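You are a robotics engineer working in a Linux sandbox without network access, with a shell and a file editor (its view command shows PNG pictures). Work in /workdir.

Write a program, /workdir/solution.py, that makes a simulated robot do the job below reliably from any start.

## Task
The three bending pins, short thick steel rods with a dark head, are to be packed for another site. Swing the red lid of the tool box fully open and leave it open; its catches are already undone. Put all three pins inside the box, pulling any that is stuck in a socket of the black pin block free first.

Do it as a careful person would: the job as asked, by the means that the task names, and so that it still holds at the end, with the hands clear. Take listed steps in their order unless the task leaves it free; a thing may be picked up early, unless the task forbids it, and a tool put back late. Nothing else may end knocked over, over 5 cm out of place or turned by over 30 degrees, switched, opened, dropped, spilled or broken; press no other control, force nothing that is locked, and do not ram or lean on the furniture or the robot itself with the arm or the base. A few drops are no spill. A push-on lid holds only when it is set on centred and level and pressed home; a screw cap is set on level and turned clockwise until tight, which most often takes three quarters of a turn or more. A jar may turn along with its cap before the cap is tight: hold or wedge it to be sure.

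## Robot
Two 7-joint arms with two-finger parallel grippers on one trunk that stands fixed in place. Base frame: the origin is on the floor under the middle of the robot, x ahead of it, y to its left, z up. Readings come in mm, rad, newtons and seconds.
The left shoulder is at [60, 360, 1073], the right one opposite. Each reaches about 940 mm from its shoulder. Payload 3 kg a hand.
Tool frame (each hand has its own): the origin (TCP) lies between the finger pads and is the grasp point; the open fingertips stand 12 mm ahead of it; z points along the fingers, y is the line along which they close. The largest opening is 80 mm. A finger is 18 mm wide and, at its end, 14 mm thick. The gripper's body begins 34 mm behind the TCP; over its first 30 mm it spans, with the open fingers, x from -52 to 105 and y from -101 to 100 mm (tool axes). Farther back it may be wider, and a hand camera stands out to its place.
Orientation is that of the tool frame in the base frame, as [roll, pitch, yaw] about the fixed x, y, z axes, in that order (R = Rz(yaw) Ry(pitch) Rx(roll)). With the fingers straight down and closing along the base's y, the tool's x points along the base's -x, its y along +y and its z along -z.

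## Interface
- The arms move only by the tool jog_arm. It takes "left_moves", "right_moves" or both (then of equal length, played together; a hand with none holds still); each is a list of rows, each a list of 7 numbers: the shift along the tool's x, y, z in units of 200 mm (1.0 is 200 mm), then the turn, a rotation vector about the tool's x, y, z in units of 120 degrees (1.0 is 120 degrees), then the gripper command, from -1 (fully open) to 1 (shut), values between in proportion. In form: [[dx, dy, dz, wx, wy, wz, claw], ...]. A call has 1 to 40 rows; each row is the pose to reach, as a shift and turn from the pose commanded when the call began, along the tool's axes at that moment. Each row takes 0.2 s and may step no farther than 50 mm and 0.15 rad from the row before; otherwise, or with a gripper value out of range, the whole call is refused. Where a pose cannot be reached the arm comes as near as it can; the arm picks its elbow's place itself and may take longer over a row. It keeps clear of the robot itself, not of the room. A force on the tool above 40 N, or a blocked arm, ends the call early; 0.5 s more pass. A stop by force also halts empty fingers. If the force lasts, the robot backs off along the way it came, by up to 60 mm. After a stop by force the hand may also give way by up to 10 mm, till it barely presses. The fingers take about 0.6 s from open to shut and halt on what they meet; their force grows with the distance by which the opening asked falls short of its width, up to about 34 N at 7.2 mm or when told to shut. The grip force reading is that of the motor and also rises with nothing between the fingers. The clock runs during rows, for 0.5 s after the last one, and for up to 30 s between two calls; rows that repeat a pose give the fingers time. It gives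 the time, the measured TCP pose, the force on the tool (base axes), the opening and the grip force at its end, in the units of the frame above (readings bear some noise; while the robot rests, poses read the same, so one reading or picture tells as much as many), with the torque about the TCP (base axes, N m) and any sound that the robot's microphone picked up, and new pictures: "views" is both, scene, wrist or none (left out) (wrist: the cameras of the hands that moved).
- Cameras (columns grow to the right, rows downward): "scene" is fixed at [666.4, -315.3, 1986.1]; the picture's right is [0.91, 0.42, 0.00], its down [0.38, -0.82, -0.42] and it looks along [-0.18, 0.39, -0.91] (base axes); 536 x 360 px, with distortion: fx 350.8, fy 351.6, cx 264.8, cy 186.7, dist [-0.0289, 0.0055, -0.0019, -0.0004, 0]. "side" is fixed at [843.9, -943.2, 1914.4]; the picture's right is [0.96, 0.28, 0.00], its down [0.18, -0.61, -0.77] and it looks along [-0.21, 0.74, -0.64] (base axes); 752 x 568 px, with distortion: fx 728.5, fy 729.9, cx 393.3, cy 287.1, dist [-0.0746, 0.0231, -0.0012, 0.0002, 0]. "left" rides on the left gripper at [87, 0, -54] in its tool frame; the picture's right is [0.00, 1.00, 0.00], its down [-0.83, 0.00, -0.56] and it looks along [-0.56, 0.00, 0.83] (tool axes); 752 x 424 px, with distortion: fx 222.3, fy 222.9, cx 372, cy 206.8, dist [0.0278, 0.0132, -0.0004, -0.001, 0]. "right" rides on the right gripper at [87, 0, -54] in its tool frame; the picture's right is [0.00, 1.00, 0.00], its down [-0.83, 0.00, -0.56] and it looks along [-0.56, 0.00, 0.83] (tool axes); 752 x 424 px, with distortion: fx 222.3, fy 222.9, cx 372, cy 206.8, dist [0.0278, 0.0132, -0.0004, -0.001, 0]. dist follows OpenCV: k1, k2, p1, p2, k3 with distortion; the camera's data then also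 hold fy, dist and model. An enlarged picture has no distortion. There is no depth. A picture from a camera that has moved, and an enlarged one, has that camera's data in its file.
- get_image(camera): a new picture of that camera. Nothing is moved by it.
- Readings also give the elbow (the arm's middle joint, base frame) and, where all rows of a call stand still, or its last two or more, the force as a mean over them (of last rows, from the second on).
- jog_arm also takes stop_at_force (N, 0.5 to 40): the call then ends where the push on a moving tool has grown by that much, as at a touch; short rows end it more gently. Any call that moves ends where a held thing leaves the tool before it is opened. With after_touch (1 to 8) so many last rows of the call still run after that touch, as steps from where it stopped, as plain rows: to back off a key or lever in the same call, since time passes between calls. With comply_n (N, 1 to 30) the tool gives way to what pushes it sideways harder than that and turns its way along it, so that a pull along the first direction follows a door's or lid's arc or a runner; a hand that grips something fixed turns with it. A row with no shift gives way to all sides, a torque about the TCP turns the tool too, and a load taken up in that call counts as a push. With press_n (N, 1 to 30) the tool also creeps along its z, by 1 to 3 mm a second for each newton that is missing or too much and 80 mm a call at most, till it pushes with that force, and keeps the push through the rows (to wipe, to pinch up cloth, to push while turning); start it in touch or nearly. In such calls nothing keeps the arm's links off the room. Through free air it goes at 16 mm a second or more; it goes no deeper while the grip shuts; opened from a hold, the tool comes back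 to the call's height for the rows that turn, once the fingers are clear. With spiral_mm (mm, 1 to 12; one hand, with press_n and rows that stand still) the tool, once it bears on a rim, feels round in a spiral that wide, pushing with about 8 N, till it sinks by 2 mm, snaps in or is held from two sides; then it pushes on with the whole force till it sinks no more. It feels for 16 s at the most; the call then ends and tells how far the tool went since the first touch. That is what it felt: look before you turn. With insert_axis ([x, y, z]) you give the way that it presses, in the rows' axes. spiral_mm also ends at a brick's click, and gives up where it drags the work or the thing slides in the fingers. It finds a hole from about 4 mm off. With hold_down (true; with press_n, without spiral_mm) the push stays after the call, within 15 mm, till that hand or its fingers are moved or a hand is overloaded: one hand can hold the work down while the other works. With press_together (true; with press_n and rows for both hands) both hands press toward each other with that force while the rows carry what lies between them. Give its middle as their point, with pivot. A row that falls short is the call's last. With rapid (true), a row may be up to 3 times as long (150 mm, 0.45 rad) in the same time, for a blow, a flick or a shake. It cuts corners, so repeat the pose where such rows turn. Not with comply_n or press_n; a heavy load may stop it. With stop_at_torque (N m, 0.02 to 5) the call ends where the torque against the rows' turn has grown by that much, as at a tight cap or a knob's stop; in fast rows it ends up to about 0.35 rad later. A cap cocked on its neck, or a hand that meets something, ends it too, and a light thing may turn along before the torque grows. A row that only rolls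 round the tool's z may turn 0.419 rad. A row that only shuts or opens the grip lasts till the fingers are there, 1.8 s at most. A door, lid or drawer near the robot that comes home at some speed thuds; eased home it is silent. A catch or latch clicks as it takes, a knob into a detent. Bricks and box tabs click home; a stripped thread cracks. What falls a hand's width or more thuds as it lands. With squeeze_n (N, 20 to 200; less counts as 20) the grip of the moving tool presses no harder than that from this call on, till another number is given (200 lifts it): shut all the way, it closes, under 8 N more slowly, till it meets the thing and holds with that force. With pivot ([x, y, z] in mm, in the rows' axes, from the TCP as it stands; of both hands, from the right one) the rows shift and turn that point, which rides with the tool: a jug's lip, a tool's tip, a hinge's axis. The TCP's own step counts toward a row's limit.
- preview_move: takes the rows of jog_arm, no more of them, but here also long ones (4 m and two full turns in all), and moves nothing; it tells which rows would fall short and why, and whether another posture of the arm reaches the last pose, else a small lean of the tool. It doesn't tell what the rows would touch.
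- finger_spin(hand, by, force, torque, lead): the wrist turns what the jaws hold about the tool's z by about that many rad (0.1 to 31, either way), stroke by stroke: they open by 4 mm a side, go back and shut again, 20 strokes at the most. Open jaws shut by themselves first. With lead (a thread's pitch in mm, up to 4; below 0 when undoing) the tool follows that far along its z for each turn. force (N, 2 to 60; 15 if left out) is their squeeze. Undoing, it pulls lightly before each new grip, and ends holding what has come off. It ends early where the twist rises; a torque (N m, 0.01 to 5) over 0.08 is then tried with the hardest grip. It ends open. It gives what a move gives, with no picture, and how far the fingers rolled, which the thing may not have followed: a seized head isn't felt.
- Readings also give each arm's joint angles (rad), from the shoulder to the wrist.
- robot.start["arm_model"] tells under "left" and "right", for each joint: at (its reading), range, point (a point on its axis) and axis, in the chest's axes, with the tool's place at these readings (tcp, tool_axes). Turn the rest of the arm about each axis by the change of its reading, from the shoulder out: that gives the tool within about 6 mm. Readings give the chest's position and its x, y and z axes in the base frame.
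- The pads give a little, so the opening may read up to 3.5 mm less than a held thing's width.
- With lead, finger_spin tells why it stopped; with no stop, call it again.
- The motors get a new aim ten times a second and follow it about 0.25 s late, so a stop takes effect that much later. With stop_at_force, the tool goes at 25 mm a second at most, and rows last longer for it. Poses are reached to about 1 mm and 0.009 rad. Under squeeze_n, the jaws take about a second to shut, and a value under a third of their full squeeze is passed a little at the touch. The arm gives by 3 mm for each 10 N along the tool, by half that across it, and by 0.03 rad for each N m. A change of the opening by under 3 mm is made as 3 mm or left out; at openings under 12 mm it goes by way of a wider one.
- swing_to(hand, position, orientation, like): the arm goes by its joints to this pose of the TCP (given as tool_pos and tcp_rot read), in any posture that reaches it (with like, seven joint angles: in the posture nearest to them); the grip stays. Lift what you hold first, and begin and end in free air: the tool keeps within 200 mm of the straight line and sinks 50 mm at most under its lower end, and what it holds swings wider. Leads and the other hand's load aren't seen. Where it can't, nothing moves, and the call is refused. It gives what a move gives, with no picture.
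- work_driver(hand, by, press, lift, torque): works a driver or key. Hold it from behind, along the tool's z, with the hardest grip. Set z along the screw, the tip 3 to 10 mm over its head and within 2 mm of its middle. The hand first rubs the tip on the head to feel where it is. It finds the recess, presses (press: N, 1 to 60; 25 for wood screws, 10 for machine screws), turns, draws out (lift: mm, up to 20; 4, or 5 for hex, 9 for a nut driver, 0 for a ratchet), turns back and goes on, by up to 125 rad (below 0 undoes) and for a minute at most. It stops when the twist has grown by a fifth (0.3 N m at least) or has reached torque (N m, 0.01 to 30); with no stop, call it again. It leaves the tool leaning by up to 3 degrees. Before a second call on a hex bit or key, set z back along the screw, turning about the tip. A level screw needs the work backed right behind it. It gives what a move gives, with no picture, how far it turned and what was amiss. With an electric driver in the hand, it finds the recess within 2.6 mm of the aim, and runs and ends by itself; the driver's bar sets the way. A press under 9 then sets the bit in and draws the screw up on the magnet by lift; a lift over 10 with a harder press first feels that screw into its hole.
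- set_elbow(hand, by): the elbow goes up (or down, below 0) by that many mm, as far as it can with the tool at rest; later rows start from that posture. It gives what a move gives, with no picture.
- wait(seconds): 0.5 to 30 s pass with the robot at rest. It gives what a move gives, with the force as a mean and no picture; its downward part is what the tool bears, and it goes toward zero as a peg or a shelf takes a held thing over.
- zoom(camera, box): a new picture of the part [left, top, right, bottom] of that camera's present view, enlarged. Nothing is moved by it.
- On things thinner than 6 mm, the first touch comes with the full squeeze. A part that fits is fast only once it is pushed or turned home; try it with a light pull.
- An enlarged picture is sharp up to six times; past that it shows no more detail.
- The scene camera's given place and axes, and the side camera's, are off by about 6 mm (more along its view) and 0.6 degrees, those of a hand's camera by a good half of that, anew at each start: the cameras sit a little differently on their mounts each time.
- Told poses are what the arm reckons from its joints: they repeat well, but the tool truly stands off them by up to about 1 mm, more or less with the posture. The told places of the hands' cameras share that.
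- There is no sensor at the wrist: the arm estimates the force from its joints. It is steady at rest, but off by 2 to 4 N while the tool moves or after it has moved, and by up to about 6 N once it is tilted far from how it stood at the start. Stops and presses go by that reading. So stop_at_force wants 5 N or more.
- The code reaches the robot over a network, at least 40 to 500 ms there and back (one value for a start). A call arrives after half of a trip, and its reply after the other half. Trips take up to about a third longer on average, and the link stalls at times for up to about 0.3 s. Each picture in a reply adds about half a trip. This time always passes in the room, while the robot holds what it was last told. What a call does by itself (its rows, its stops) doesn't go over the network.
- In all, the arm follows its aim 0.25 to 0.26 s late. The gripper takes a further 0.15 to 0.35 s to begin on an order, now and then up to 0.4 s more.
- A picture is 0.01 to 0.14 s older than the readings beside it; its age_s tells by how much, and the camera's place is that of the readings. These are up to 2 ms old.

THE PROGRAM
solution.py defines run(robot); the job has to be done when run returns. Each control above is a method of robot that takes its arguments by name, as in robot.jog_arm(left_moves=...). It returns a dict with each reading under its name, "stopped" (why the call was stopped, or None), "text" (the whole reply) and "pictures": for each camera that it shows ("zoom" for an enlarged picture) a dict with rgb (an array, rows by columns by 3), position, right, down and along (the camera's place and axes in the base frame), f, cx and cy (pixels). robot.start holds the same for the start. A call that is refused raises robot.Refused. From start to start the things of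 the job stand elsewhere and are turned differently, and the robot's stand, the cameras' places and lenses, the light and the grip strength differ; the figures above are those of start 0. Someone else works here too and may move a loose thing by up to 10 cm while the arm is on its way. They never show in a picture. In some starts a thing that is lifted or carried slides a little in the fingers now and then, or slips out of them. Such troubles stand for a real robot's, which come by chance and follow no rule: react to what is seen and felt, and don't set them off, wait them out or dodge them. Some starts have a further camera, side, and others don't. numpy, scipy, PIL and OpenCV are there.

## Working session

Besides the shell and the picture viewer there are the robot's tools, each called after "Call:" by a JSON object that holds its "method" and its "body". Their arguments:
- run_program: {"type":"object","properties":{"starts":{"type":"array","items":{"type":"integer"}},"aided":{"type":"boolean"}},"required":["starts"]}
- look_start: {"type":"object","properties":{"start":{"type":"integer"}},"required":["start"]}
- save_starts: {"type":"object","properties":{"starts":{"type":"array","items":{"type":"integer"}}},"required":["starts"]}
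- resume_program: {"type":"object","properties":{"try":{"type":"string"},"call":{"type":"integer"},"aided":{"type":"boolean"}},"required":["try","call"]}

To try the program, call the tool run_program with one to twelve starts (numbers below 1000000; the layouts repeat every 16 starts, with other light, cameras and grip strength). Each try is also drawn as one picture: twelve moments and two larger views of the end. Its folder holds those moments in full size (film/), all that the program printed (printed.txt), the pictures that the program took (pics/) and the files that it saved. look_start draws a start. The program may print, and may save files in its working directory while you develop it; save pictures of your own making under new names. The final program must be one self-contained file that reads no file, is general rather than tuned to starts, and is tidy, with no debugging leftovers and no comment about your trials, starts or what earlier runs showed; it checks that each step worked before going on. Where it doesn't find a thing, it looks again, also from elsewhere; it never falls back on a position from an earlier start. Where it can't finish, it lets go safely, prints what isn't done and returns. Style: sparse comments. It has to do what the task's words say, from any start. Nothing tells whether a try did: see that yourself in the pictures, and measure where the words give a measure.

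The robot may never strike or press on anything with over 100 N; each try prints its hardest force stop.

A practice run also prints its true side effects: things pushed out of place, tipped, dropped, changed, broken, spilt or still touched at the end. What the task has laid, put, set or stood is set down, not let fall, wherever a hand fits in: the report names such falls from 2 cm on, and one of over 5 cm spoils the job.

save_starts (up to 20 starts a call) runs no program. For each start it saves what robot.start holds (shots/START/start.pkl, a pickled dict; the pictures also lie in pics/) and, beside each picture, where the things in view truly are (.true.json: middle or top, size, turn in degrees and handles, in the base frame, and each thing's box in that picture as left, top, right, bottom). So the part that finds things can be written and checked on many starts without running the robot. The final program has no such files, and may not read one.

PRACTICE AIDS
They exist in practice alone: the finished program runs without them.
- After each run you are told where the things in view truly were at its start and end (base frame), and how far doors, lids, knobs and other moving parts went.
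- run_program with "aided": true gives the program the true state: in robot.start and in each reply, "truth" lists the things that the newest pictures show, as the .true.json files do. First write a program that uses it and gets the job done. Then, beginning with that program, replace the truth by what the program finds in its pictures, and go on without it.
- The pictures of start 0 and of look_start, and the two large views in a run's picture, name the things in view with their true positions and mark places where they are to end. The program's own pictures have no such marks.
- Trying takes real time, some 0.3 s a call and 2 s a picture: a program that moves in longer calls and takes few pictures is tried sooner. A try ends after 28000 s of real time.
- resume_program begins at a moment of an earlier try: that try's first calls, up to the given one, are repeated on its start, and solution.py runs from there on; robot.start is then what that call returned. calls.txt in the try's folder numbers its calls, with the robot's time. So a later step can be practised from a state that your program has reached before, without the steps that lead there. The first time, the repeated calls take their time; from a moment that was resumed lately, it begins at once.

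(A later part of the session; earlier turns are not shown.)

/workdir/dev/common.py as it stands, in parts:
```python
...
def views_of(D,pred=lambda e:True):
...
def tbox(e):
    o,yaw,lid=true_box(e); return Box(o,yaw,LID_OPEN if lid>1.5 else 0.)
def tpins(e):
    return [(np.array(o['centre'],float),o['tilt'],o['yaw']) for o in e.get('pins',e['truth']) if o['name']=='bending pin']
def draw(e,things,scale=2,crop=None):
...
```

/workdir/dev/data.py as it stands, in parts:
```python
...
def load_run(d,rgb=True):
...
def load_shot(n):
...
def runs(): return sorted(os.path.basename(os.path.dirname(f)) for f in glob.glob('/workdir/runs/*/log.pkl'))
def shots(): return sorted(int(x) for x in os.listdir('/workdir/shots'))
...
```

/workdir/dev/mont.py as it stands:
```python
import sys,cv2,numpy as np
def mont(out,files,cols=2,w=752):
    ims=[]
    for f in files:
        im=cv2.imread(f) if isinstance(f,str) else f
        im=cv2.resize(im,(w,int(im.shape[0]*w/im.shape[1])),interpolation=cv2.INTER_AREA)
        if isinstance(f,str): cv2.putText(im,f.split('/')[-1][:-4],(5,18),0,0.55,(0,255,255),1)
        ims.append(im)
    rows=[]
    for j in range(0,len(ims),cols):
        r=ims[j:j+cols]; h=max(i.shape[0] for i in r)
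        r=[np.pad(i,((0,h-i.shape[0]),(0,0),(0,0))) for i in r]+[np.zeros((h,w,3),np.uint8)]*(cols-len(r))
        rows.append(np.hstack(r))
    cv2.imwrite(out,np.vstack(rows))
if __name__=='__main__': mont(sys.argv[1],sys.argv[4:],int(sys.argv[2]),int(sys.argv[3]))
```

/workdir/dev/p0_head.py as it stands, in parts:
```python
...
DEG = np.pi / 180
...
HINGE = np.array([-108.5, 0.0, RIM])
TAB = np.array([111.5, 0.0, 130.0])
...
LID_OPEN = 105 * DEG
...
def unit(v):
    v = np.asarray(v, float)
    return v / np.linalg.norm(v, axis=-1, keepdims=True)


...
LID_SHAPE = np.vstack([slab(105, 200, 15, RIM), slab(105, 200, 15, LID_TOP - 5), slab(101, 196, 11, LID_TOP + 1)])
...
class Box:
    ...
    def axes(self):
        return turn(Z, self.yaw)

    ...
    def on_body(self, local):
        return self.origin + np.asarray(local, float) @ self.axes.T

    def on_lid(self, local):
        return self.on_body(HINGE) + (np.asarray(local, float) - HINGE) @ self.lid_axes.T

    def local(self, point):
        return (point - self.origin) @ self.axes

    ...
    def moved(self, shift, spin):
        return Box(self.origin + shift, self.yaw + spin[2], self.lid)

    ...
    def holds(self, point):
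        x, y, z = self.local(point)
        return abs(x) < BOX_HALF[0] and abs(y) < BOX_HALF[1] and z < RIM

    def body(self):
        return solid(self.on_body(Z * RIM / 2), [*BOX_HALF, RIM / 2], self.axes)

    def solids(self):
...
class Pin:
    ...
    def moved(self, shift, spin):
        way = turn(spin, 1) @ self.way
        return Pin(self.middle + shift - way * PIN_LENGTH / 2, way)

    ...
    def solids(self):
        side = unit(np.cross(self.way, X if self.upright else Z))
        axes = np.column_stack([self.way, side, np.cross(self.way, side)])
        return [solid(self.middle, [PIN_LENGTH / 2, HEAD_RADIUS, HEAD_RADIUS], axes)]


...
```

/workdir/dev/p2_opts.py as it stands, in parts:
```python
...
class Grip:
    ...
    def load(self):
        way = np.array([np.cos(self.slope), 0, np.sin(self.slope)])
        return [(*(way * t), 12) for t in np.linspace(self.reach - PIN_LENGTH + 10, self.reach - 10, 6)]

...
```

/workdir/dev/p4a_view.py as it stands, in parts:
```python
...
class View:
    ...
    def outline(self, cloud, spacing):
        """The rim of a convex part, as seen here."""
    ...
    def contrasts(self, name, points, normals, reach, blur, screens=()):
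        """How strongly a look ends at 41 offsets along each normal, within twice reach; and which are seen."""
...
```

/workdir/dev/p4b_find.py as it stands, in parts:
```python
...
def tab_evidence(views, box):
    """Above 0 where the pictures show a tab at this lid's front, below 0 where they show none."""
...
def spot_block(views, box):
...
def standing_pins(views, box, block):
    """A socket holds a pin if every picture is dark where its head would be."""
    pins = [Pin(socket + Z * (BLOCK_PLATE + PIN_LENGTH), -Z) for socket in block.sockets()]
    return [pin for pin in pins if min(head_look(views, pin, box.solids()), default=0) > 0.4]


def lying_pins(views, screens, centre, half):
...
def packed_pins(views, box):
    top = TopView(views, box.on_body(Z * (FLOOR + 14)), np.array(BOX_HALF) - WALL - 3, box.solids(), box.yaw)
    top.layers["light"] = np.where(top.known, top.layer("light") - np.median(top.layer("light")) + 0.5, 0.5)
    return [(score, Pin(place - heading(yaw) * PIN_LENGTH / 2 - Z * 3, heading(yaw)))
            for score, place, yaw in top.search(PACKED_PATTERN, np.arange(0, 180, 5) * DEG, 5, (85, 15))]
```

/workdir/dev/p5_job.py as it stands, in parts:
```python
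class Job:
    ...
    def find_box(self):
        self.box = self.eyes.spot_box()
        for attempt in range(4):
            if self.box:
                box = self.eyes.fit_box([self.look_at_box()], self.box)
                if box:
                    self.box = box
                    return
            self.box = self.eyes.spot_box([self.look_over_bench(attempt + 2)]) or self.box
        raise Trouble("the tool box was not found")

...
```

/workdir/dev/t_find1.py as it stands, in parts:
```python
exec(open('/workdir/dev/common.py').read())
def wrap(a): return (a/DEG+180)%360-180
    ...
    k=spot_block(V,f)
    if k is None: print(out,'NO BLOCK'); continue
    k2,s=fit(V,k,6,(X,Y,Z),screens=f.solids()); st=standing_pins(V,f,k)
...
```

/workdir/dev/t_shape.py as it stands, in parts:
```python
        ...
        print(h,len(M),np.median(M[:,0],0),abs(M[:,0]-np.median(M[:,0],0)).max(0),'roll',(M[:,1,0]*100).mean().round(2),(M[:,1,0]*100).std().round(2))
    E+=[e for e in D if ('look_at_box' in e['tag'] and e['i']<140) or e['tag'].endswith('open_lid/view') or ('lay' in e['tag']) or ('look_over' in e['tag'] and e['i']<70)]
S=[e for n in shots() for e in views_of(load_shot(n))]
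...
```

View /workdir/view/m_b.png

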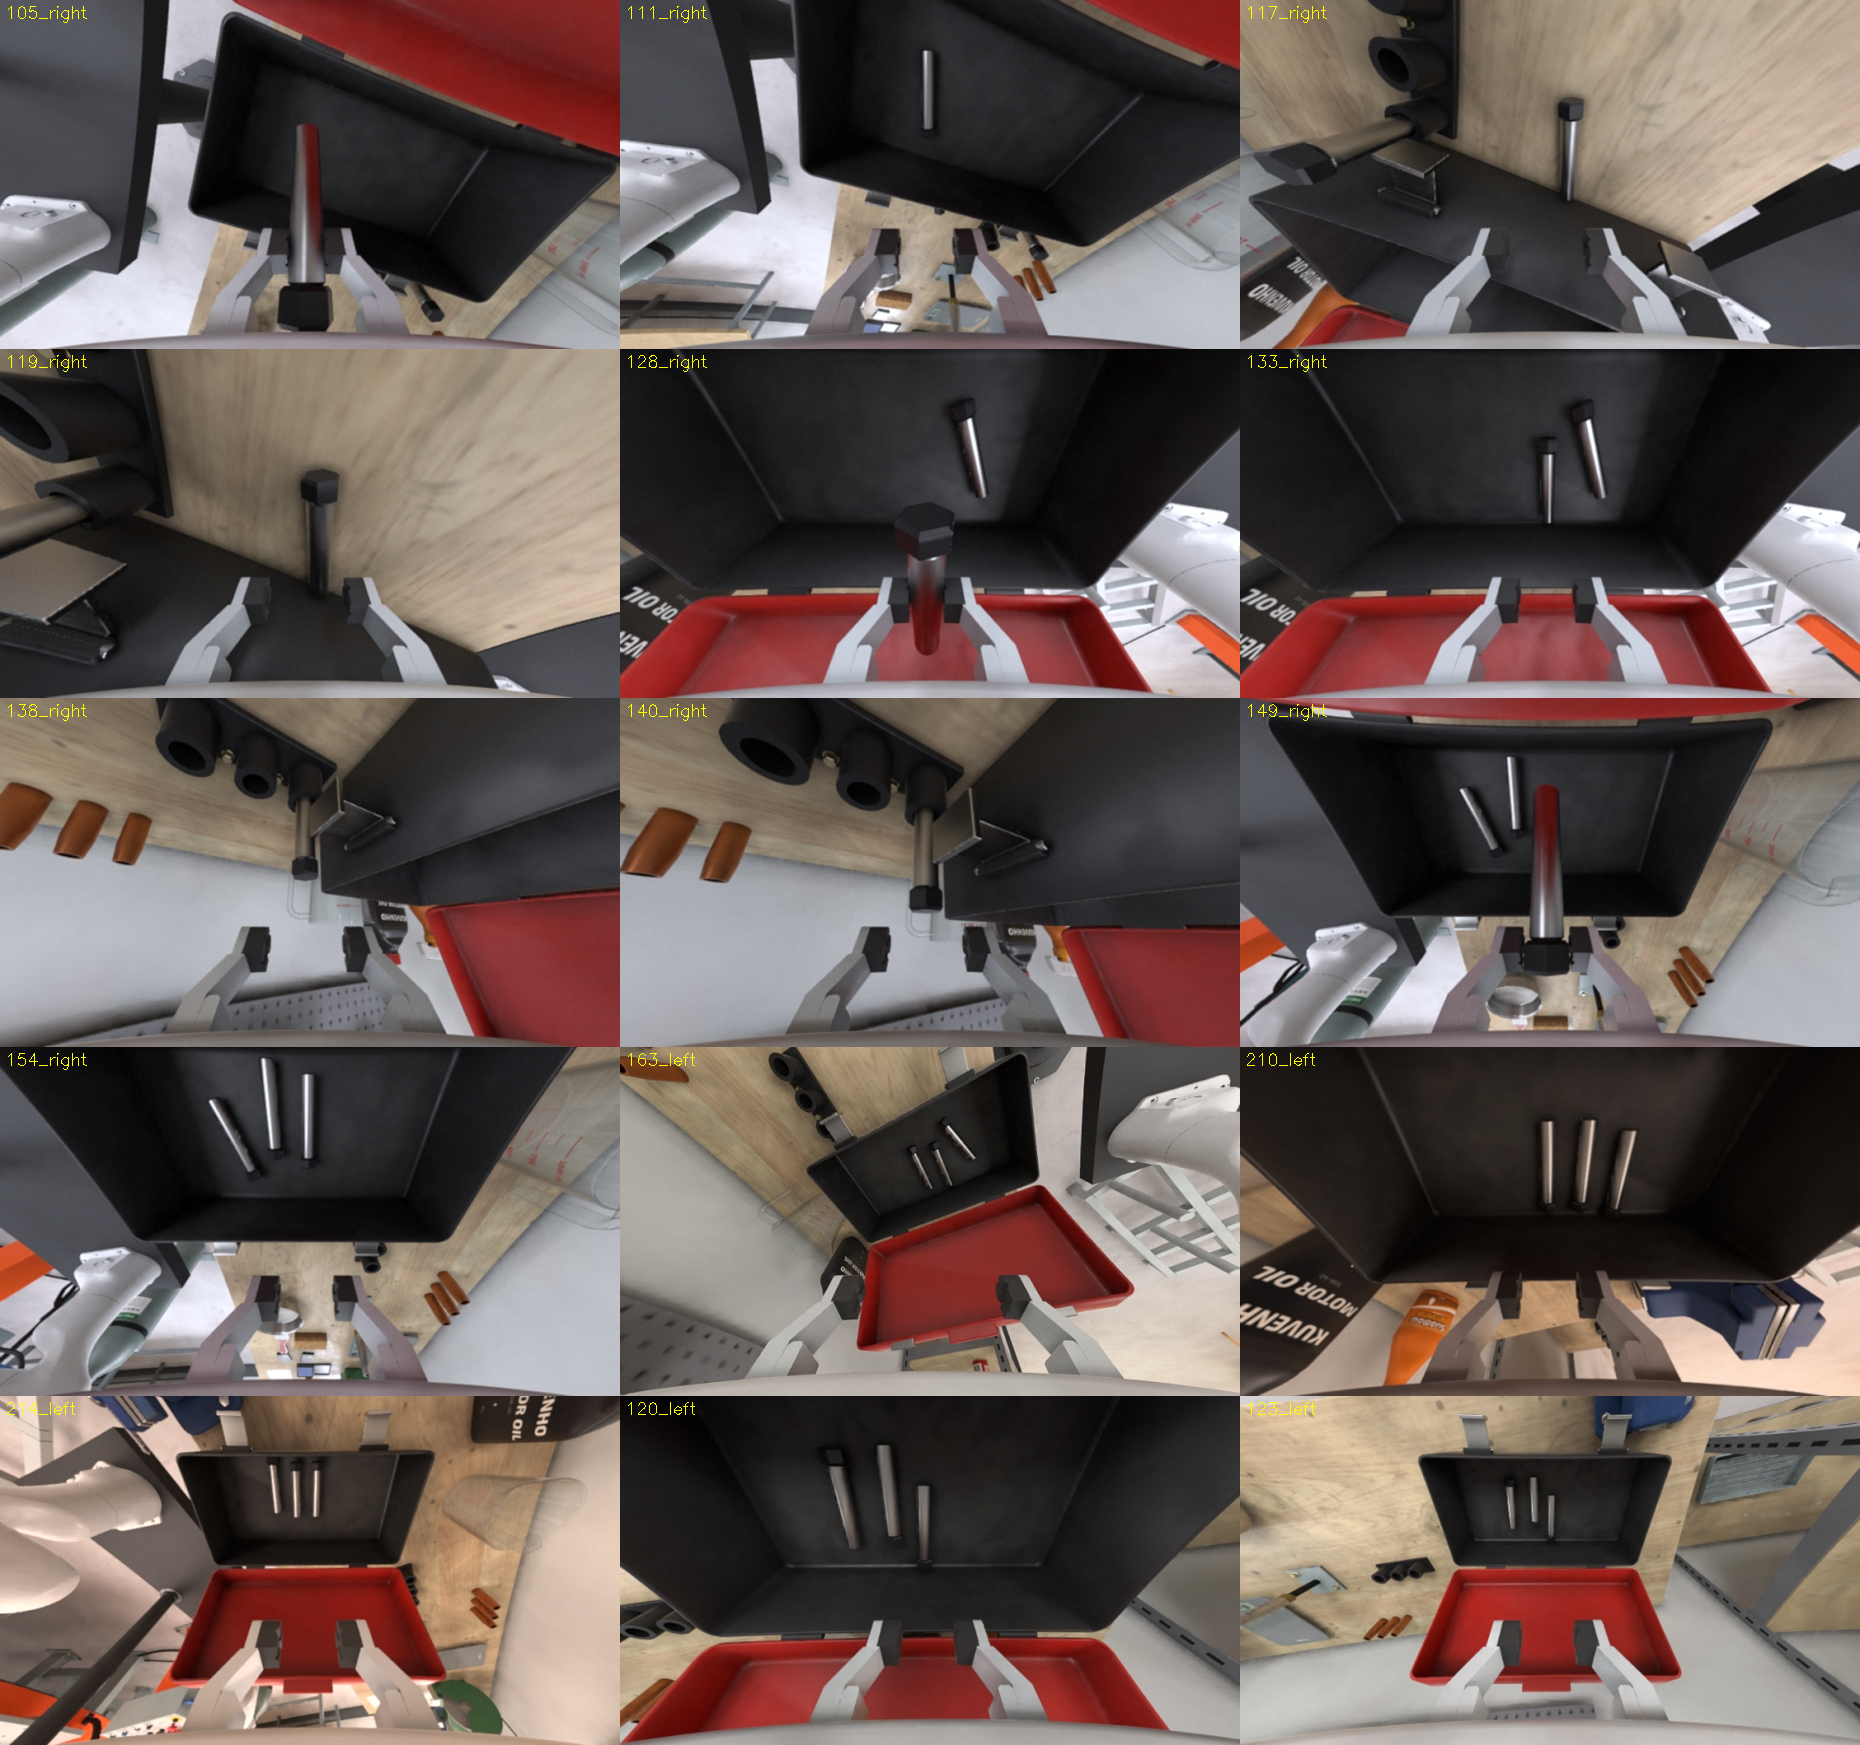

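```bash
cd /workdir; cat > dev/t_find2.py <<'EOF'
exec(open('/workdir/dev/common.py').read())
def wrap(a): return (a/DEG+180)%360-180
rng=np.random.default_rng(0)
what=sys.argv[1]
for r in (sys.argv[2:] or [x for x in runs() if x>='006']):
    D=views_of(load_run(r))
    if what=='box':
        for e in D:
            if 'look_at_box' not in e['tag']: continue
            b=tbox(e); o=[]
            for k in range(3):
                g=b.moved(rng.normal(0,8,3)*[1,1,0],Z*rng.normal(0,2*DEG))
                f,s=fit([e['view']],g,30); o.append(f"{b.local(f.origin)[:2].round(1)} {wrap(f.yaw-b.yaw):.1f} s{s:.2f}")
            f3,s=fit([e['view']],f,6,(X,Y,Z)); 
            w,sw=fit([e['view']],replace(b,lid=LID_OPEN-b.lid),30)
            print(r[-7:],e['i'],e['cam'],'lid',round(b.lid,1),*o,'z',b.local(f3.origin).round(1),f'wronglid {sw:.2f} ev {tab_evidence([e["view"]],b):.2f} {tab_evidence([e["view"]],b.moved(0*Z,Z*np.pi)):.2f}')
    if what=='tab':
        for e in D:
            if not e['tag'].endswith('open_lid/view'): continue
            b=tbox(e); v=e['view']; o=[]
            for k in range(3):
                g=b.moved(rng.normal(0,3,3)*[1,1,0],Z*rng.normal(0,.5*DEG))
                f,s=fit([v],g,12); o.append(f"{((f.on_lid(TAB)-b.on_lid(TAB))@b.axes).round(1)} {wrap(f.yaw-b.yaw):.1f} s{s:.2f}")
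            sight=unit(b.on_lid(TAB)-v.place); up=unit(np.cross(sight,b.axes[:,1]))
            f,s=fit([v],g,10,(b.axes[:,1],up),()); o.append(f"perp {((f.on_lid(TAB)-b.on_lid(TAB))@b.axes).round(1)} s{s:.2f}")
            f,s=fit([v],g,10,(X,Y,Z)); o.append(f"4dof {((f.on_lid(TAB)-b.on_lid(TAB))@b.axes).round(1)} s{s:.2f}")
            print(r[-7:],e['i'],e['cam'],(sight@b.axes).round(2),*o)
    if what=='survey':
        groups=[]
        for e in D:
            if 'look_over_bench' in e['tag']:
                if groups and e['i']-groups[-1][-1]['i']<6: groups[-1].append(e)
                else: groups.append([e])
        for G in groups:
            V=[e['view'] for e in G]; b=tbox(G[-1]); P=list({tuple(c):(c,t,y) for e in G for c,t,y in tpins(e)}.values())
            k=spot_block(V,b)
            if k is None: print(r,'NO BLOCK'); continue
            k2,s=fit(V,k,6,(X,Y,Z),screens=b.solids()); st=standing_pins(V,b,k)
            up=[c for c,t,y in P if t<10]; ly=[c for c,t,y in P if t>45 and not b.holds(c)]
            print(r[-7:],G[0]['i'],'blk',k.origin.round(1),f'{k.yaw/DEG:.1f} z{k2.origin[2]-900:.1f} s{s:.2f} up {len(st)}/{len(up)}',[np.round(min([p.middle-c for c in up],key=np.linalg.norm),1) for p in st] if up else '')
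            L=lying_pins(V,b.solids()+[b.body()]+k.solids()+sum([p.solids() for p in st],[]),BENCH_MIDDLE+Z*911,BENCH_HALF)
            print('    ',len(ly),' '.join(f"({a:.2f} {s:.2f} {h:.2f} d{min([np.linalg.norm(p.middle-c) for c in ly],default=999):.0f})" for a,s,h,p in L))
    if what=='packed':
        for e in D:
            b=tbox(e)
            if not b.lid or not ('look_at_box' in e['tag'] or '/lay/' in e['tag']): continue
            P=[c for c,t,y in tpins(e) if b.holds(c)]
            L=packed_pins([e['view']],b)
            print(r[-7:],e['i'],e['cam'],e['tag'].split('/')[-3],f"op{e['opening']:.0f}",len(P),' '.join(f"({a:.2f} d{min([np.linalg.norm(p.middle-c) for c in P],default=999):.0f})" for a,p in L))
EOF
for w in box tab; do python3 dev/t_find2.py $w; done
```

```text
start16 4 left lid 0.0 [-1.1 -0.3] 0.1 s0.90 [-1.1 -0.2] 0.1 s0.90 [-1.1 -0.1] 0.1 s0.90 z [-0.6  0.4  1.2] wronglid 0.02 ev 0.75 0.00
start16 37 left lid 1.8 [0.4 0.5] -0.3 s0.74 [0.3 0.9] -0.2 s0.75 [0.3 0.6] -0.2 s0.75 z [-0.9 -0.6 -1.2] wronglid 0.02 ev 0.00 0.00
start16 57 left lid 1.8 [1.3 1.4] -0.4 s0.72 [1.5 1.4] -0.4 s0.73 [1.4 1.3] -0.4 s0.74 z [-0.3  0.3 -1.7] wronglid 0.01 ev 0.00 0.00
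start16 129 left lid 1.8 [1.3 2. ] -0.2 s0.73 [1.2 1.7] -0.3 s0.73 [1.5 2.1] -0.3 s0.73 z [-0.4  0.9 -1.9] wronglid 0.01 ev 0.00 0.00
start19 5 left lid 0.0 [-1.1 -2.4] 0.0 s0.88 [-0.8 -2.5] 0.0 s0.87 [-1.  -2.4] 0.1 s0.88 z [ 0.3 -0.4  2.4] wronglid 0.13 ev 0.75 0.00
start19 36 left lid 1.8 [1.  1.2] 0.6 s0.70 [1.  1.6] 0.7 s0.70 [1.1 1.5] 0.7 s0.70 z [-1.1  0.5 -2.4] wronglid 0.01 ev 0.75 0.00
start19 54 left lid 1.8 [0.3 1.2] 1.0 s0.77 [0.3 1.2] 0.9 s0.77 [0.2 1. ] 0.9 s0.77 z [-1.3 -0.4 -2.4] wronglid 0.01 ev 0.00 0.00
start19 88 left lid 1.8 [-0.7  1.6] 0.8 s0.75 [-0.8  1.4] 0.7 s0.75 [-0.7  1.6] 0.8 s0.75 z [-1.   0.3 -2.9] wronglid 0.01 ev 0.00 0.00
start19 112 left lid 1.8 [0.2 1.2] 0.7 s0.77 [0.2 1.2] 0.7 s0.77 [0.3 1.6] 0.7 s0.77 z [-1.2  0.2 -2.3] wronglid 0.01 ev 0.00 0.00
start19 127 left lid 1.8 [-0.1  0.2] 0.5 s0.78 [-0.3  0.9] 0.7 s0.77 [-0.3 -0.3] 0.5 s0.78 z [-1.1  0.1 -1.2] wronglid 0.01 ev 0.00 0.00
start19 141 left lid 1.8 [-0.  2.] 0.8 s0.77 [-0.2  1.8] 0.8 s0.77 [-0.3  1.8] 0.8 s0.78 z [-1.4  1.  -1.7] wronglid 0.01 ev 0.00 0.00
start19 247 left lid 1.8 [0.3 0.6] 0.6 s0.81 [0.3 0.8] 0.6 s0.81 [0.2 1.3] 0.7 s0.81 z [-0.9  0.5 -2.3] wronglid 0.01 ev 0.00 0.00
start19 262 left lid 1.8 [-0.1  1.5] 0.7 s0.80 [0.1 2. ] 0.8 s0.80 [0.1 2.3] 0.8 s0.80 z [-1.   1.6 -1.9] wronglid 0.01 ev 0.00 0.00
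start19 277 left lid 1.8 [0.2 1.7] 0.7 s0.80 [0.  1.9] 0.8 s0.80 [0.  1.9] 0.8 s0.80 z [-1.1  1.2 -2.4] wronglid 0.01 ev 0.00 0.00
start19 292 left lid 1.8 [-0.2  2. ] 0.8 s0.80 [-0.1  2.2] 0.8 s0.80 [-0.3  1.5] 0.7 s0.80 z [-1.2  1.  -1.7] wronglid 0.01 ev 0.00 0.00
start22 4 left lid 0.0 [-0.1  0.6] 0.4 s0.89 [-0.1  0.5] 0.5 s0.88 [-0.   0.7] 0.5 s0.88 z [0.5 0.9 1.6] wronglid 0.14 ev 0.75 0.00
start22 35 left lid 1.8 [ 1.6 -1.9] 0.1 s0.68 [ 1.6 -1.9] 0.1 s0.68 [ 1.8 -2. ] 0.1 s0.68 z [-0.3 -0.3 -2.4] wronglid 0.01 ev 0.75 0.00
start22 174 left lid 1.8 [ 1.5 -1.8] 0.2 s0.80 [ 1.6 -1.9] 0.1 s0.80 [ 1.7 -2.1] 0.1 s0.80 z [-0.9  0.8 -2.4] wronglid 0.01 ev 0.00 0.00
start28 4 left lid 0.0 [-0.2  1.5] 0.0 s0.88 [-0.2  1.7] 0.0 s0.88 [-0.3  1.6] 0.1 s0.88 z [0.4 1.7 1.2] wronglid 0.12 ev 0.75 0.00
start28 36 left lid 1.8 [4.2 0.6] 0.3 s0.74 [4.3 0.7] 0.3 s0.74 [4.2 0.6] 0.3 s0.73 z [ 0.4  2.9 -2.9] wronglid 0.05 ev 0.75 0.00
start28 97 left lid 1.8 [ 3.6 -2. ] -0.0 s0.66 [3.6 5.6] 0.1 s0.73 [3.5 5.7] 0.1 s0.73 z [-0.5  3.8 -3.1] wronglid 0.05 ev 0.00 0.00
start16 19 right [-0.95  0.   -0.3 ] [-2.4 -1.1  0. ] -0.2 s0.47 [-2.3 -0.8  0. ] -0.0 s0.48 [-2.2 -1.4  0. ] -0.2 s0.47 perp [ 3.3 -7.1  1.4] s0.42 4dof [-2.9 -1.5 -0.7] s0.62
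start16 21 right [-0.98  0.   -0.2 ] [-3.  -2.4  0. ] -0.7 s0.62 [-3.1 -0.6  0. ] -0.2 s0.64 [-2.9  0.3  0. ] 0.0 s0.63 perp [-4.   1.  -0.3] s0.62 4dof [-3.  -1.2 -0.4] s0.64
start19 21 left [-0.05  0.01 -1.  ] [-0.1  0.8  0. ] -0.8 s0.59 [-0.1  1.1  0. ] 1.6 s0.62 [-0.   0.9  0. ] -0.8 s0.63 perp [-0.1  1.1  0.1] s0.60 4dof [-0.1  1.1 -1.6] s0.60
start19 23 left [ 0.05  0.   -1.  ] [-3.6  1.2  0. ] 0.2 s0.99 [-3.6  1.3  0. ] 0.2 s0.98 [-3.7  1.2  0. ] 0.3 s0.99 perp [-3.1  0.9 -0.1] s0.99 4dof [-2.9  5.  16.4] s0.89
start22 20 left [-0.04  0.01 -1.  ] [-0.2  1.4  0. ] -0.8 s0.66 [-0.3  1.5  0. ] -0.7 s0.66 [-0.2  1.5  0. ] -0.8 s0.66 perp [-0.4  1.5  0.1] s0.65 4dof [-0.3 -2.7 14.7] s0.64
start22 22 left [ 0.06  0.01 -1.  ] [-3.9  1.6  0. ] 0.5 s0.88 [-3.8  2.   0. ] 0.5 s0.88 [-3.9  1.9  0. ] 0.5 s0.88 perp [-3.8  1.7  0.1] s0.88 4dof [-3.4  6.  16.4] s0.78
start28 21 left [ 0.11  0.   -0.99] [-3.7 -0.8  0. ] 0.0 s0.69 [-3.7  0.7  0. ] 0.1 s0.69 [-3.8 -0.4  0. ] 0.1 s0.69 perp [-2.1 -0.5 -0.1] s0.71 4dof [-4.8 -4.1 16.4] s0.62
start28 23 left [ 0.2   0.   -0.98] [-3.5  0.4  0. ] 0.2 s0.62 [-3.3  1.7  0. ] 0.2 s0.63 [-3.4  1.4  0. ] 0.2 s0.62 perp [-3.1  0.8 -0.8] s0.63 4dof [-2.8  0.5 -3.1] s0.63
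```

```bash
cd /workdir; for w in survey packed; do python3 dev/t_find2.py $w; done
```

```text
start16 9 blk [797.8 -80.6 900. ] 90.0 z-1.9 s0.46 up 2/2 [array([-0.2, -0.6,  0.5]), array([-0.2, -0.6,  0.5])]
     1 (1.50 0.92 0.72 d2) (0.97 0.36 0.38 d320) (0.96 0.40 0.89 d898) (0.92 0.37 0.08 d383) (0.92 0.42 0.99 d316)
start16 61 blk [797.6 -81.7 900. ] 89.8 z-1.3 s0.47 up 2/2 [array([-0.6, -1.7,  0.5]), array([-0.3, -1.7,  0.5])]
     1 (1.23 0.90 0.67 d1) (1.06 0.52 0.26 d408) (1.02 0.38 0.51 d429) (0.99 0.37 0.64 d489) (0.97 0.34 0.07 d554)
start19 9 blk [ 749.8 -130.6  900. ] 89.8 z0.0 s0.48 up 2/2 [array([ 1.7, -0.6,  0.5]), array([ 2. , -0.6,  0.5])]
     1 (1.51 0.88 0.79 d1) (1.16 0.40 0.43 d403) (1.03 0.30 0.41 d398) (1.02 0.30 0.54 d393) (1.02 0.32 0.60 d311)
start19 59 blk [ 750.2 -130.2  900. ] 90.0 z0.4 s0.48 up 2/2 [array([ 2.2, -0.2,  0.5]), array([ 2.2, -0.2,  0.5])]
     1 (1.38 0.92 0.66 d1) (1.11 0.36 0.36 d396) (1.00 0.38 0.71 d399) (0.95 0.55 0.00 d268) (0.92 0.31 0.33 d382)
start19 92 blk [ 749.8 -130.4  900. ] 90.0 z1.6 s0.50 up 2/2 [array([ 1.8, -0.4,  0.5]), array([ 1.8, -0.4,  0.5])]
     2 (1.12 0.37 0.37 d1160) (0.97 0.34 0.65 d1184) (0.96 0.55 0.00 d730) (0.92 0.42 0.97 d1170) (0.92 0.30 0.32 d1129)
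006_start19 NO BLOCK
006_start19 NO BLOCK
start19 149 blk [ 749.8 -130.4  900. ] 89.8 z1.1 s0.49 up 2/2 [array([ 1.7, -0.4,  0.5]), array([ 2. , -0.4,  0.5])]
     1 (1.11 0.37 0.37 d1929) (0.98 0.34 0.53 d1797) (0.97 0.53 0.00 d1541) (0.92 0.35 0.46 d1833) (0.92 0.42 0.99 d1777)
start19 251 blk [ 749.8 -130.1  900. ] 90.0 z0.4 s0.54 up 0/0 
     1 (1.36 0.40 0.53 d1887) (1.13 0.35 0.39 d1907) (1.11 0.35 0.37 d1929) (0.99 0.36 0.61 d1797) (0.97 0.54 0.00 d1540)
start19 266 blk [ 750.1 -129.6  900. ] 89.8 z-0.4 s0.54 up 0/0 
     1 (1.36 0.38 0.50 d1887) (1.13 0.37 0.41 d1908) (1.09 0.39 0.40 d1930) (0.99 0.37 0.74 d1795) (0.94 0.38 0.31 d1831)
start19 281 blk [ 749.8 -130.6  900. ] 89.8 z0.0 s0.53 up 0/0 
     1 (1.35 0.39 0.53 d1887) (1.09 0.31 0.39 d1899) (1.05 0.39 0.32 d1930) (0.98 0.34 0.33 d1795) (0.95 0.41 1.00 d1777)
start19 297 blk [ 749.8 -130.4  900. ] 90.0 z0.0 s0.54 up 0/0 
     1 (1.37 0.42 0.48 d1888) (1.13 0.35 0.35 d1908) (1.09 0.40 0.33 d1928) (0.99 0.38 0.59 d1795) (0.94 0.55 0.00 d1539)
start22 8 blk [ 743.8 -179.4  900. ] 90.0 z-7.6 s0.49 up 2/2 [array([-4.2,  0.6,  0.5]), array([-4.2,  0.6,  0.5])]
     1 (1.55 0.88 0.86 d5) (1.30 0.39 0.58 d418) (1.20 0.40 0.42 d398) (1.13 0.36 0.20 d396) (0.98 0.29 0.78 d312)
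start28 8 blk [ 750.1 -130.4  900. ] 90.0 z1.1 s0.47 up 2/2 [array([ 2.1, -0.4,  0.5]), array([ 2.1, -0.4,  0.5])]
     1 (1.49 0.84 0.76 d1) (1.12 0.41 0.40 d401) (1.03 0.32 0.41 d325) (1.01 0.31 0.39 d390) (1.00 0.32 0.38 d396)
start16 37 left look_at_box op80 0 (0.29 d999) (0.22 d999) (0.22 d999) (0.19 d999) (0.18 d999)
start16 57 left look_at_box op80 0 (0.27 d999) (0.25 d999) (0.23 d999) (0.20 d999) (0.20 d999)
start16 80 right move_pin op19 0 (0.56 d999) (0.35 d999) (0.29 d999) (0.27 d999) (0.26 d999)
start16 84 right move_pin op30 1 (1.03 d8) (0.31 d28) (0.28 d268) (0.28 d56) (0.27 d73)
start16 99 right move_pin op18 1 (0.84 d5) (0.38 d28) (0.33 d91) (0.30 d50) (0.23 d132)
start16 103 right move_pin op30 2 (0.87 d5) (0.63 d8) (0.43 d28) (0.36 d59) (0.33 d26)
start16 117 right move_pin op26 2 (1.22 d8) (1.11 d6) (0.47 d95) (0.41 d29) (0.39 d78)
start16 121 right move_pin op30 3 (1.19 d8) (1.14 d11) (1.10 d6) (0.44 d30) (0.41 d78)
start16 129 left look_at_box op80 3 (0.89 d4) (0.84 d5) (0.79 d6) (0.38 d54) (0.30 d60)
start19 36 left look_at_box op80 0 (0.38 d999) (0.24 d999) (0.23 d999) (0.22 d999) (0.21 d999)
start19 54 left look_at_box op42 0 (0.36 d999) (0.23 d999) (0.22 d999) (0.21 d999) (0.21 d999)
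start19 88 left look_at_box op18 0 (0.39 d999) (0.37 d999) (0.29 d999) (0.29 d999) (0.27 d999)
start19 112 left look_at_box op42 0 (0.38 d999) (0.22 d999) (0.22 d999) (0.21 d999) (0.20 d999)
start19 127 left look_at_box op42 0 (0.39 d999) (0.22 d999) (0.22 d999) (0.20 d999) (0.20 d999)
start19 141 left look_at_box op42 0 (0.36 d999) (0.21 d999) (0.21 d999) (0.18 d999) (0.15 d999)
start19 171 right move_pin op19 0 (0.00 d999) (0.00 d999) (0.00 d999) (0.00 d999) (0.00 d999)
start19 175 right move_pin op30 0 (0.00 d999) (0.00 d999) (0.00 d999) (0.00 d999) (0.00 d999)
start19 195 left move_pin op18 0 (0.52 d999) (0.38 d999) (0.36 d999) (0.35 d999) (0.30 d999)
start19 199 left move_pin op30 1 (1.11 d6) (0.36 d260) (0.33 d57) (0.30 d71) (0.28 d30)
start19 214 right move_pin op18 1 (0.00 d298) (0.00 d281) (0.00 d265) (0.00 d250) (0.00 d234)
start19 218 right move_pin op30 1 (0.00 d298) (0.00 d281) (0.00 d265) (0.00 d250) (0.00 d234)
start19 239 left move_pin op18 1 (1.15 d3) (0.61 d39) (0.39 d54) (0.37 d84) (0.32 d68)
start19 243 left move_pin op29 2 (1.12 d6) (0.92 d6) (0.43 d29) (0.37 d54) (0.31 d71)
start19 247 left look_at_box op29 2 (1.24 d6) (1.21 d6) (0.39 d54) (0.36 d60) (0.35 d101)
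start19 262 left look_at_box op29 2 (1.25 d6) (1.21 d6) (0.41 d54) (0.37 d60) (0.35 d71)
start19 277 left look_at_box op29 2 (1.23 d6) (1.21 d6) (0.38 d54) (0.37 d60) (0.36 d101)
start19 292 left look_at_box op29 2 (1.25 d6) (1.21 d6) (0.40 d54) (0.38 d60) (0.34 d101)
start22 35 left look_at_box op80 0 (0.31 d999) (0.20 d999) (0.18 d999) (0.18 d999) (0.17 d999)
start22 49 right move_pin op19 0 (0.00 d999) (0.00 d999) (0.00 d999) (0.00 d999) (0.00 d999)
start22 53 right move_pin op30 0 (0.00 d999) (0.00 d999) (0.00 d999) (0.00 d999) (0.00 d999)
start22 77 left move_pin op18 0 (0.30 d999) (0.24 d999) (0.23 d999) (0.21 d999) (0.20 d999)
start22 81 left move_pin op30 1 (1.04 d10) (0.31 d249) (0.29 d69) (0.25 d72) (0.25 d60)
start22 94 right move_pin op18 1 (0.00 d294) (0.00 d281) (0.00 d268) (0.00 d252) (0.00 d240)
start22 98 right move_pin op30 1 (0.00 d294) (0.00 d281) (0.00 d268) (0.00 d252) (0.00 d240)
start22 119 left move_pin op18 1 (0.93 d10) (0.43 d30) (0.35 d54) (0.33 d66) (0.28 d253)
start22 123 left move_pin op30 2 (1.16 d10) (1.08 d4) (0.35 d56) (0.33 d69) (0.29 d205)
start22 138 right move_pin op18 2 (0.00 d248) (0.00 d235) (0.00 d222) (0.00 d207) (0.00 d195)
start22 142 right move_pin op30 2 (0.00 d248) (0.00 d235) (0.00 d222) (0.00 d207) (0.00 d195)
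start22 166 left move_pin op18 2 (1.13 d10) (0.98 d12) (0.53 d44) (0.43 d39) (0.40 d63)
start22 170 left move_pin op30 3 (1.16 d10) (1.13 d5) (1.09 d7) (0.46 d55) (0.38 d60)
start22 174 left look_at_box op30 3 (1.09 d7) (1.09 d7) (1.08 d5) (0.39 d53) (0.38 d60)
start28 36 left look_at_box op80 0 (0.24 d999) (0.19 d999) (0.17 d999) (0.17 d999) (0.16 d999)
start28 53 left move_pin op19 0 (0.69 d999) (0.62 d999) (0.34 d999) (0.32 d999) (0.28 d999)
start28 57 left move_pin op30 1 (0.84 d3) (0.31 d55) (0.29 d53) (0.23 d48) (0.22 d261)
start28 72 left move_pin op19 1 (0.93 d6) (0.55 d80) (0.52 d65) (0.45 d88) (0.33 d34)
start28 76 left move_pin op30 2 (1.04 d10) (0.93 d5) (0.32 d69) (0.31 d84) (0.29 d54)
start28 91 left move_pin op18 2 (1.07 d10) (1.00 d5) (0.47 d97) (0.31 d29) (0.30 d85)
start28 95 left move_pin op30 3 (1.09 d10) (1.02 d5) (0.81 d11) (0.33 d86) (0.31 d26)
start28 97 left look_at_box op30 3 (1.17 d10) (1.07 d11) (1.06 d6) (0.36 d47) (0.33 d66)
```

```bash
cd /workdir; cat > dev/t_tab.py <<'EOF'
exec(open('/workdir/dev/common.py').read())
ims=[]
for r in (sys.argv[1:] or [x for x in runs() if x>='006']):
    D=views_of(load_run(r),lambda e:e['tag'].endswith('open_lid/view'))
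    for e in D:
        b=tbox(e); ims.append(draw(e,[b],3,(b.on_lid(TAB),900,450)))
mont('/workdir/view/m_c.png',ims,2,900)
EOF
python3 dev/t_tab.py
```

```text
(no output)
```

View /workdir/view/m_c.png

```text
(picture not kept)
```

```bash
cd /workdir; cat > dev/t_lid.py <<'EOF'
exec(open('/workdir/dev/common.py').read())
E=[]
for r in [x for x in runs() if x>='006']:
    E+=views_of(load_run(r),lambda e:e['tag'].endswith('open_lid/view') or 'look_at_box' in e['tag'] or 'look_over' in e['tag'])
for n in shots()[:12]: E+=views_of(load_shot(n))
print(len(E))
# signed offset of strongest edge, by side of the lid and height
from collections import defaultdict
S=defaultdict(list)
for e in E:
    b=tbox(e); v=e['view']
    pts,nrm=v.outline(b.on_lid(LID_SHAPE),10)
    c,seen=v.contrasts('red',pts,nrm,4,.8)
    off=(c.argmax(1)-20)*.4; ok=seen&(c.max(1)>.3)
    loc=(pts-b.on_body(HINGE))@b.lid_axes+HINGE; n=nrm@b.lid_axes
    for l,m,o,d in zip(loc[ok],n[ok],off[ok],np.linalg.norm(pts-v.place,axis=1)[ok]):
        side='front' if l[0]>98 and abs(l[1])<180 else 'back' if l[0]<-98 and abs(l[1])<180 else 'end' if abs(l[1])>194 and abs(l[0])<85 else None
        if side: S[('open' if b.lid else 'shut',side,int(round(l[2])),'near' if d<260 else 'far','n|' if abs(m[2])>.7 else 'n-')].append(o)
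for k in sorted(S):
    if len(S[k])>15: print(k,len(S[k]),np.percentile(S[k],[25,50,75]).round(1))
EOF
python3 dev/t_lid.py; python3 -c "
import json
for o in json.load(open('/workdir/shots/0/pics/000_scene.true.json'))['things']:
    if 'tool box' in o['name']: print(o)"
```

```text
93
('open', 'back', 124, 'far', 'n-') 711 [0.  0.8 2. ]
('open', 'back', 124, 'far', 'n|') 70 [1.2 1.6 2. ]
('open', 'back', 177, 'far', 'n|') 292 [2.4 2.8 3.2]
('open', 'end', 124, 'far', 'n-') 528 [-2.4 -1.2  0.8]
('open', 'end', 124, 'far', 'n|') 36 [0.5 1.4 2. ]
('open', 'end', 171, 'far', 'n-') 48 [0.  0.  0.4]
('open', 'end', 177, 'far', 'n-') 119 [1.2 1.6 2.8]
('open', 'end', 177, 'far', 'n|') 108 [-1.6 -0.8 -0.4]
('open', 'front', 124, 'far', 'n|') 27 [-5.  -4.4 -3.6]
('open', 'front', 124, 'near', 'n|') 126 [-3.2 -0.8  3.6]
('open', 'front', 171, 'far', 'n-') 197 [-5.6  6.4  6.8]
('shut', 'back', 124, 'far', 'n-') 119 [0.8 1.6 2.4]
('shut', 'back', 124, 'far', 'n|') 85 [0.  0.4 4. ]
('shut', 'back', 171, 'far', 'n-') 346 [0.  2.  2.8]
('shut', 'back', 177, 'far', 'n-') 351 [0.  0.8 1.2]
('shut', 'back', 177, 'far', 'n|') 171 [-1.2  0.4  2. ]
('shut', 'end', 124, 'far', 'n-') 127 [-3.2 -1.6  0.4]
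('shut', 'end', 124, 'far', 'n|') 27 [-1.2 -0.8 -0.8]
('shut', 'end', 171, 'far', 'n-') 215 [-1.4 -0.4  0.4]
('shut', 'end', 177, 'far', 'n-') 183 [-0.4  1.2  2. ]
('shut', 'end', 177, 'far', 'n|') 279 [-2.4 -0.8  1.6]
('shut', 'front', 124, 'far', 'n-') 269 [-6.4 -5.6 -3.2]
('shut', 'front', 124, 'far', 'n|') 68 [-2.4 -1.6  0.1]
('shut', 'front', 124, 'near', 'n-') 53 [-8.  -7.6 -6.8]
('shut', 'front', 124, 'near', 'n|') 71 [-0.6 -0.4  0.2]
('shut', 'front', 171, 'far', 'n-') 244 [-4.8 -3.6 -2.4]
('shut', 'front', 171, 'near', 'n-') 131 [-4.  -3.2 -2.8]
('shut', 'front', 177, 'far', 'n-') 107 [-7.2 -4.  -1.6]
('shut', 'front', 177, 'far', 'n|') 136 [-4.9 -2.8 -0.8]
('shut', 'front', 177, 'near', 'n|') 24 [-2.  0.  0.]
{'name': 'tool box lid', 'centre': [643.0, 109.0, 1067.0], 'handles': [[644.0, -2.0, 1030.0]], 'moves': 'turns', 'axis': [-1.0, -0.01, 0.0], 'pivot': [642.0, 218.0, 1024.0], 'now': -0.0, 'shut_open': [0.0, 105.0], 'box': [239, 142, 393, 259]}
{'name': 'tool box', 'centre': [643.0, 110.0, 963.0], 'size': [400.0, 223.0, 127.0], 'yaw': 0.0, 'tilt': 0, 'foot_top_z': [900.0, 1027.0], 'box': [239, 204, 368, 267]}
```

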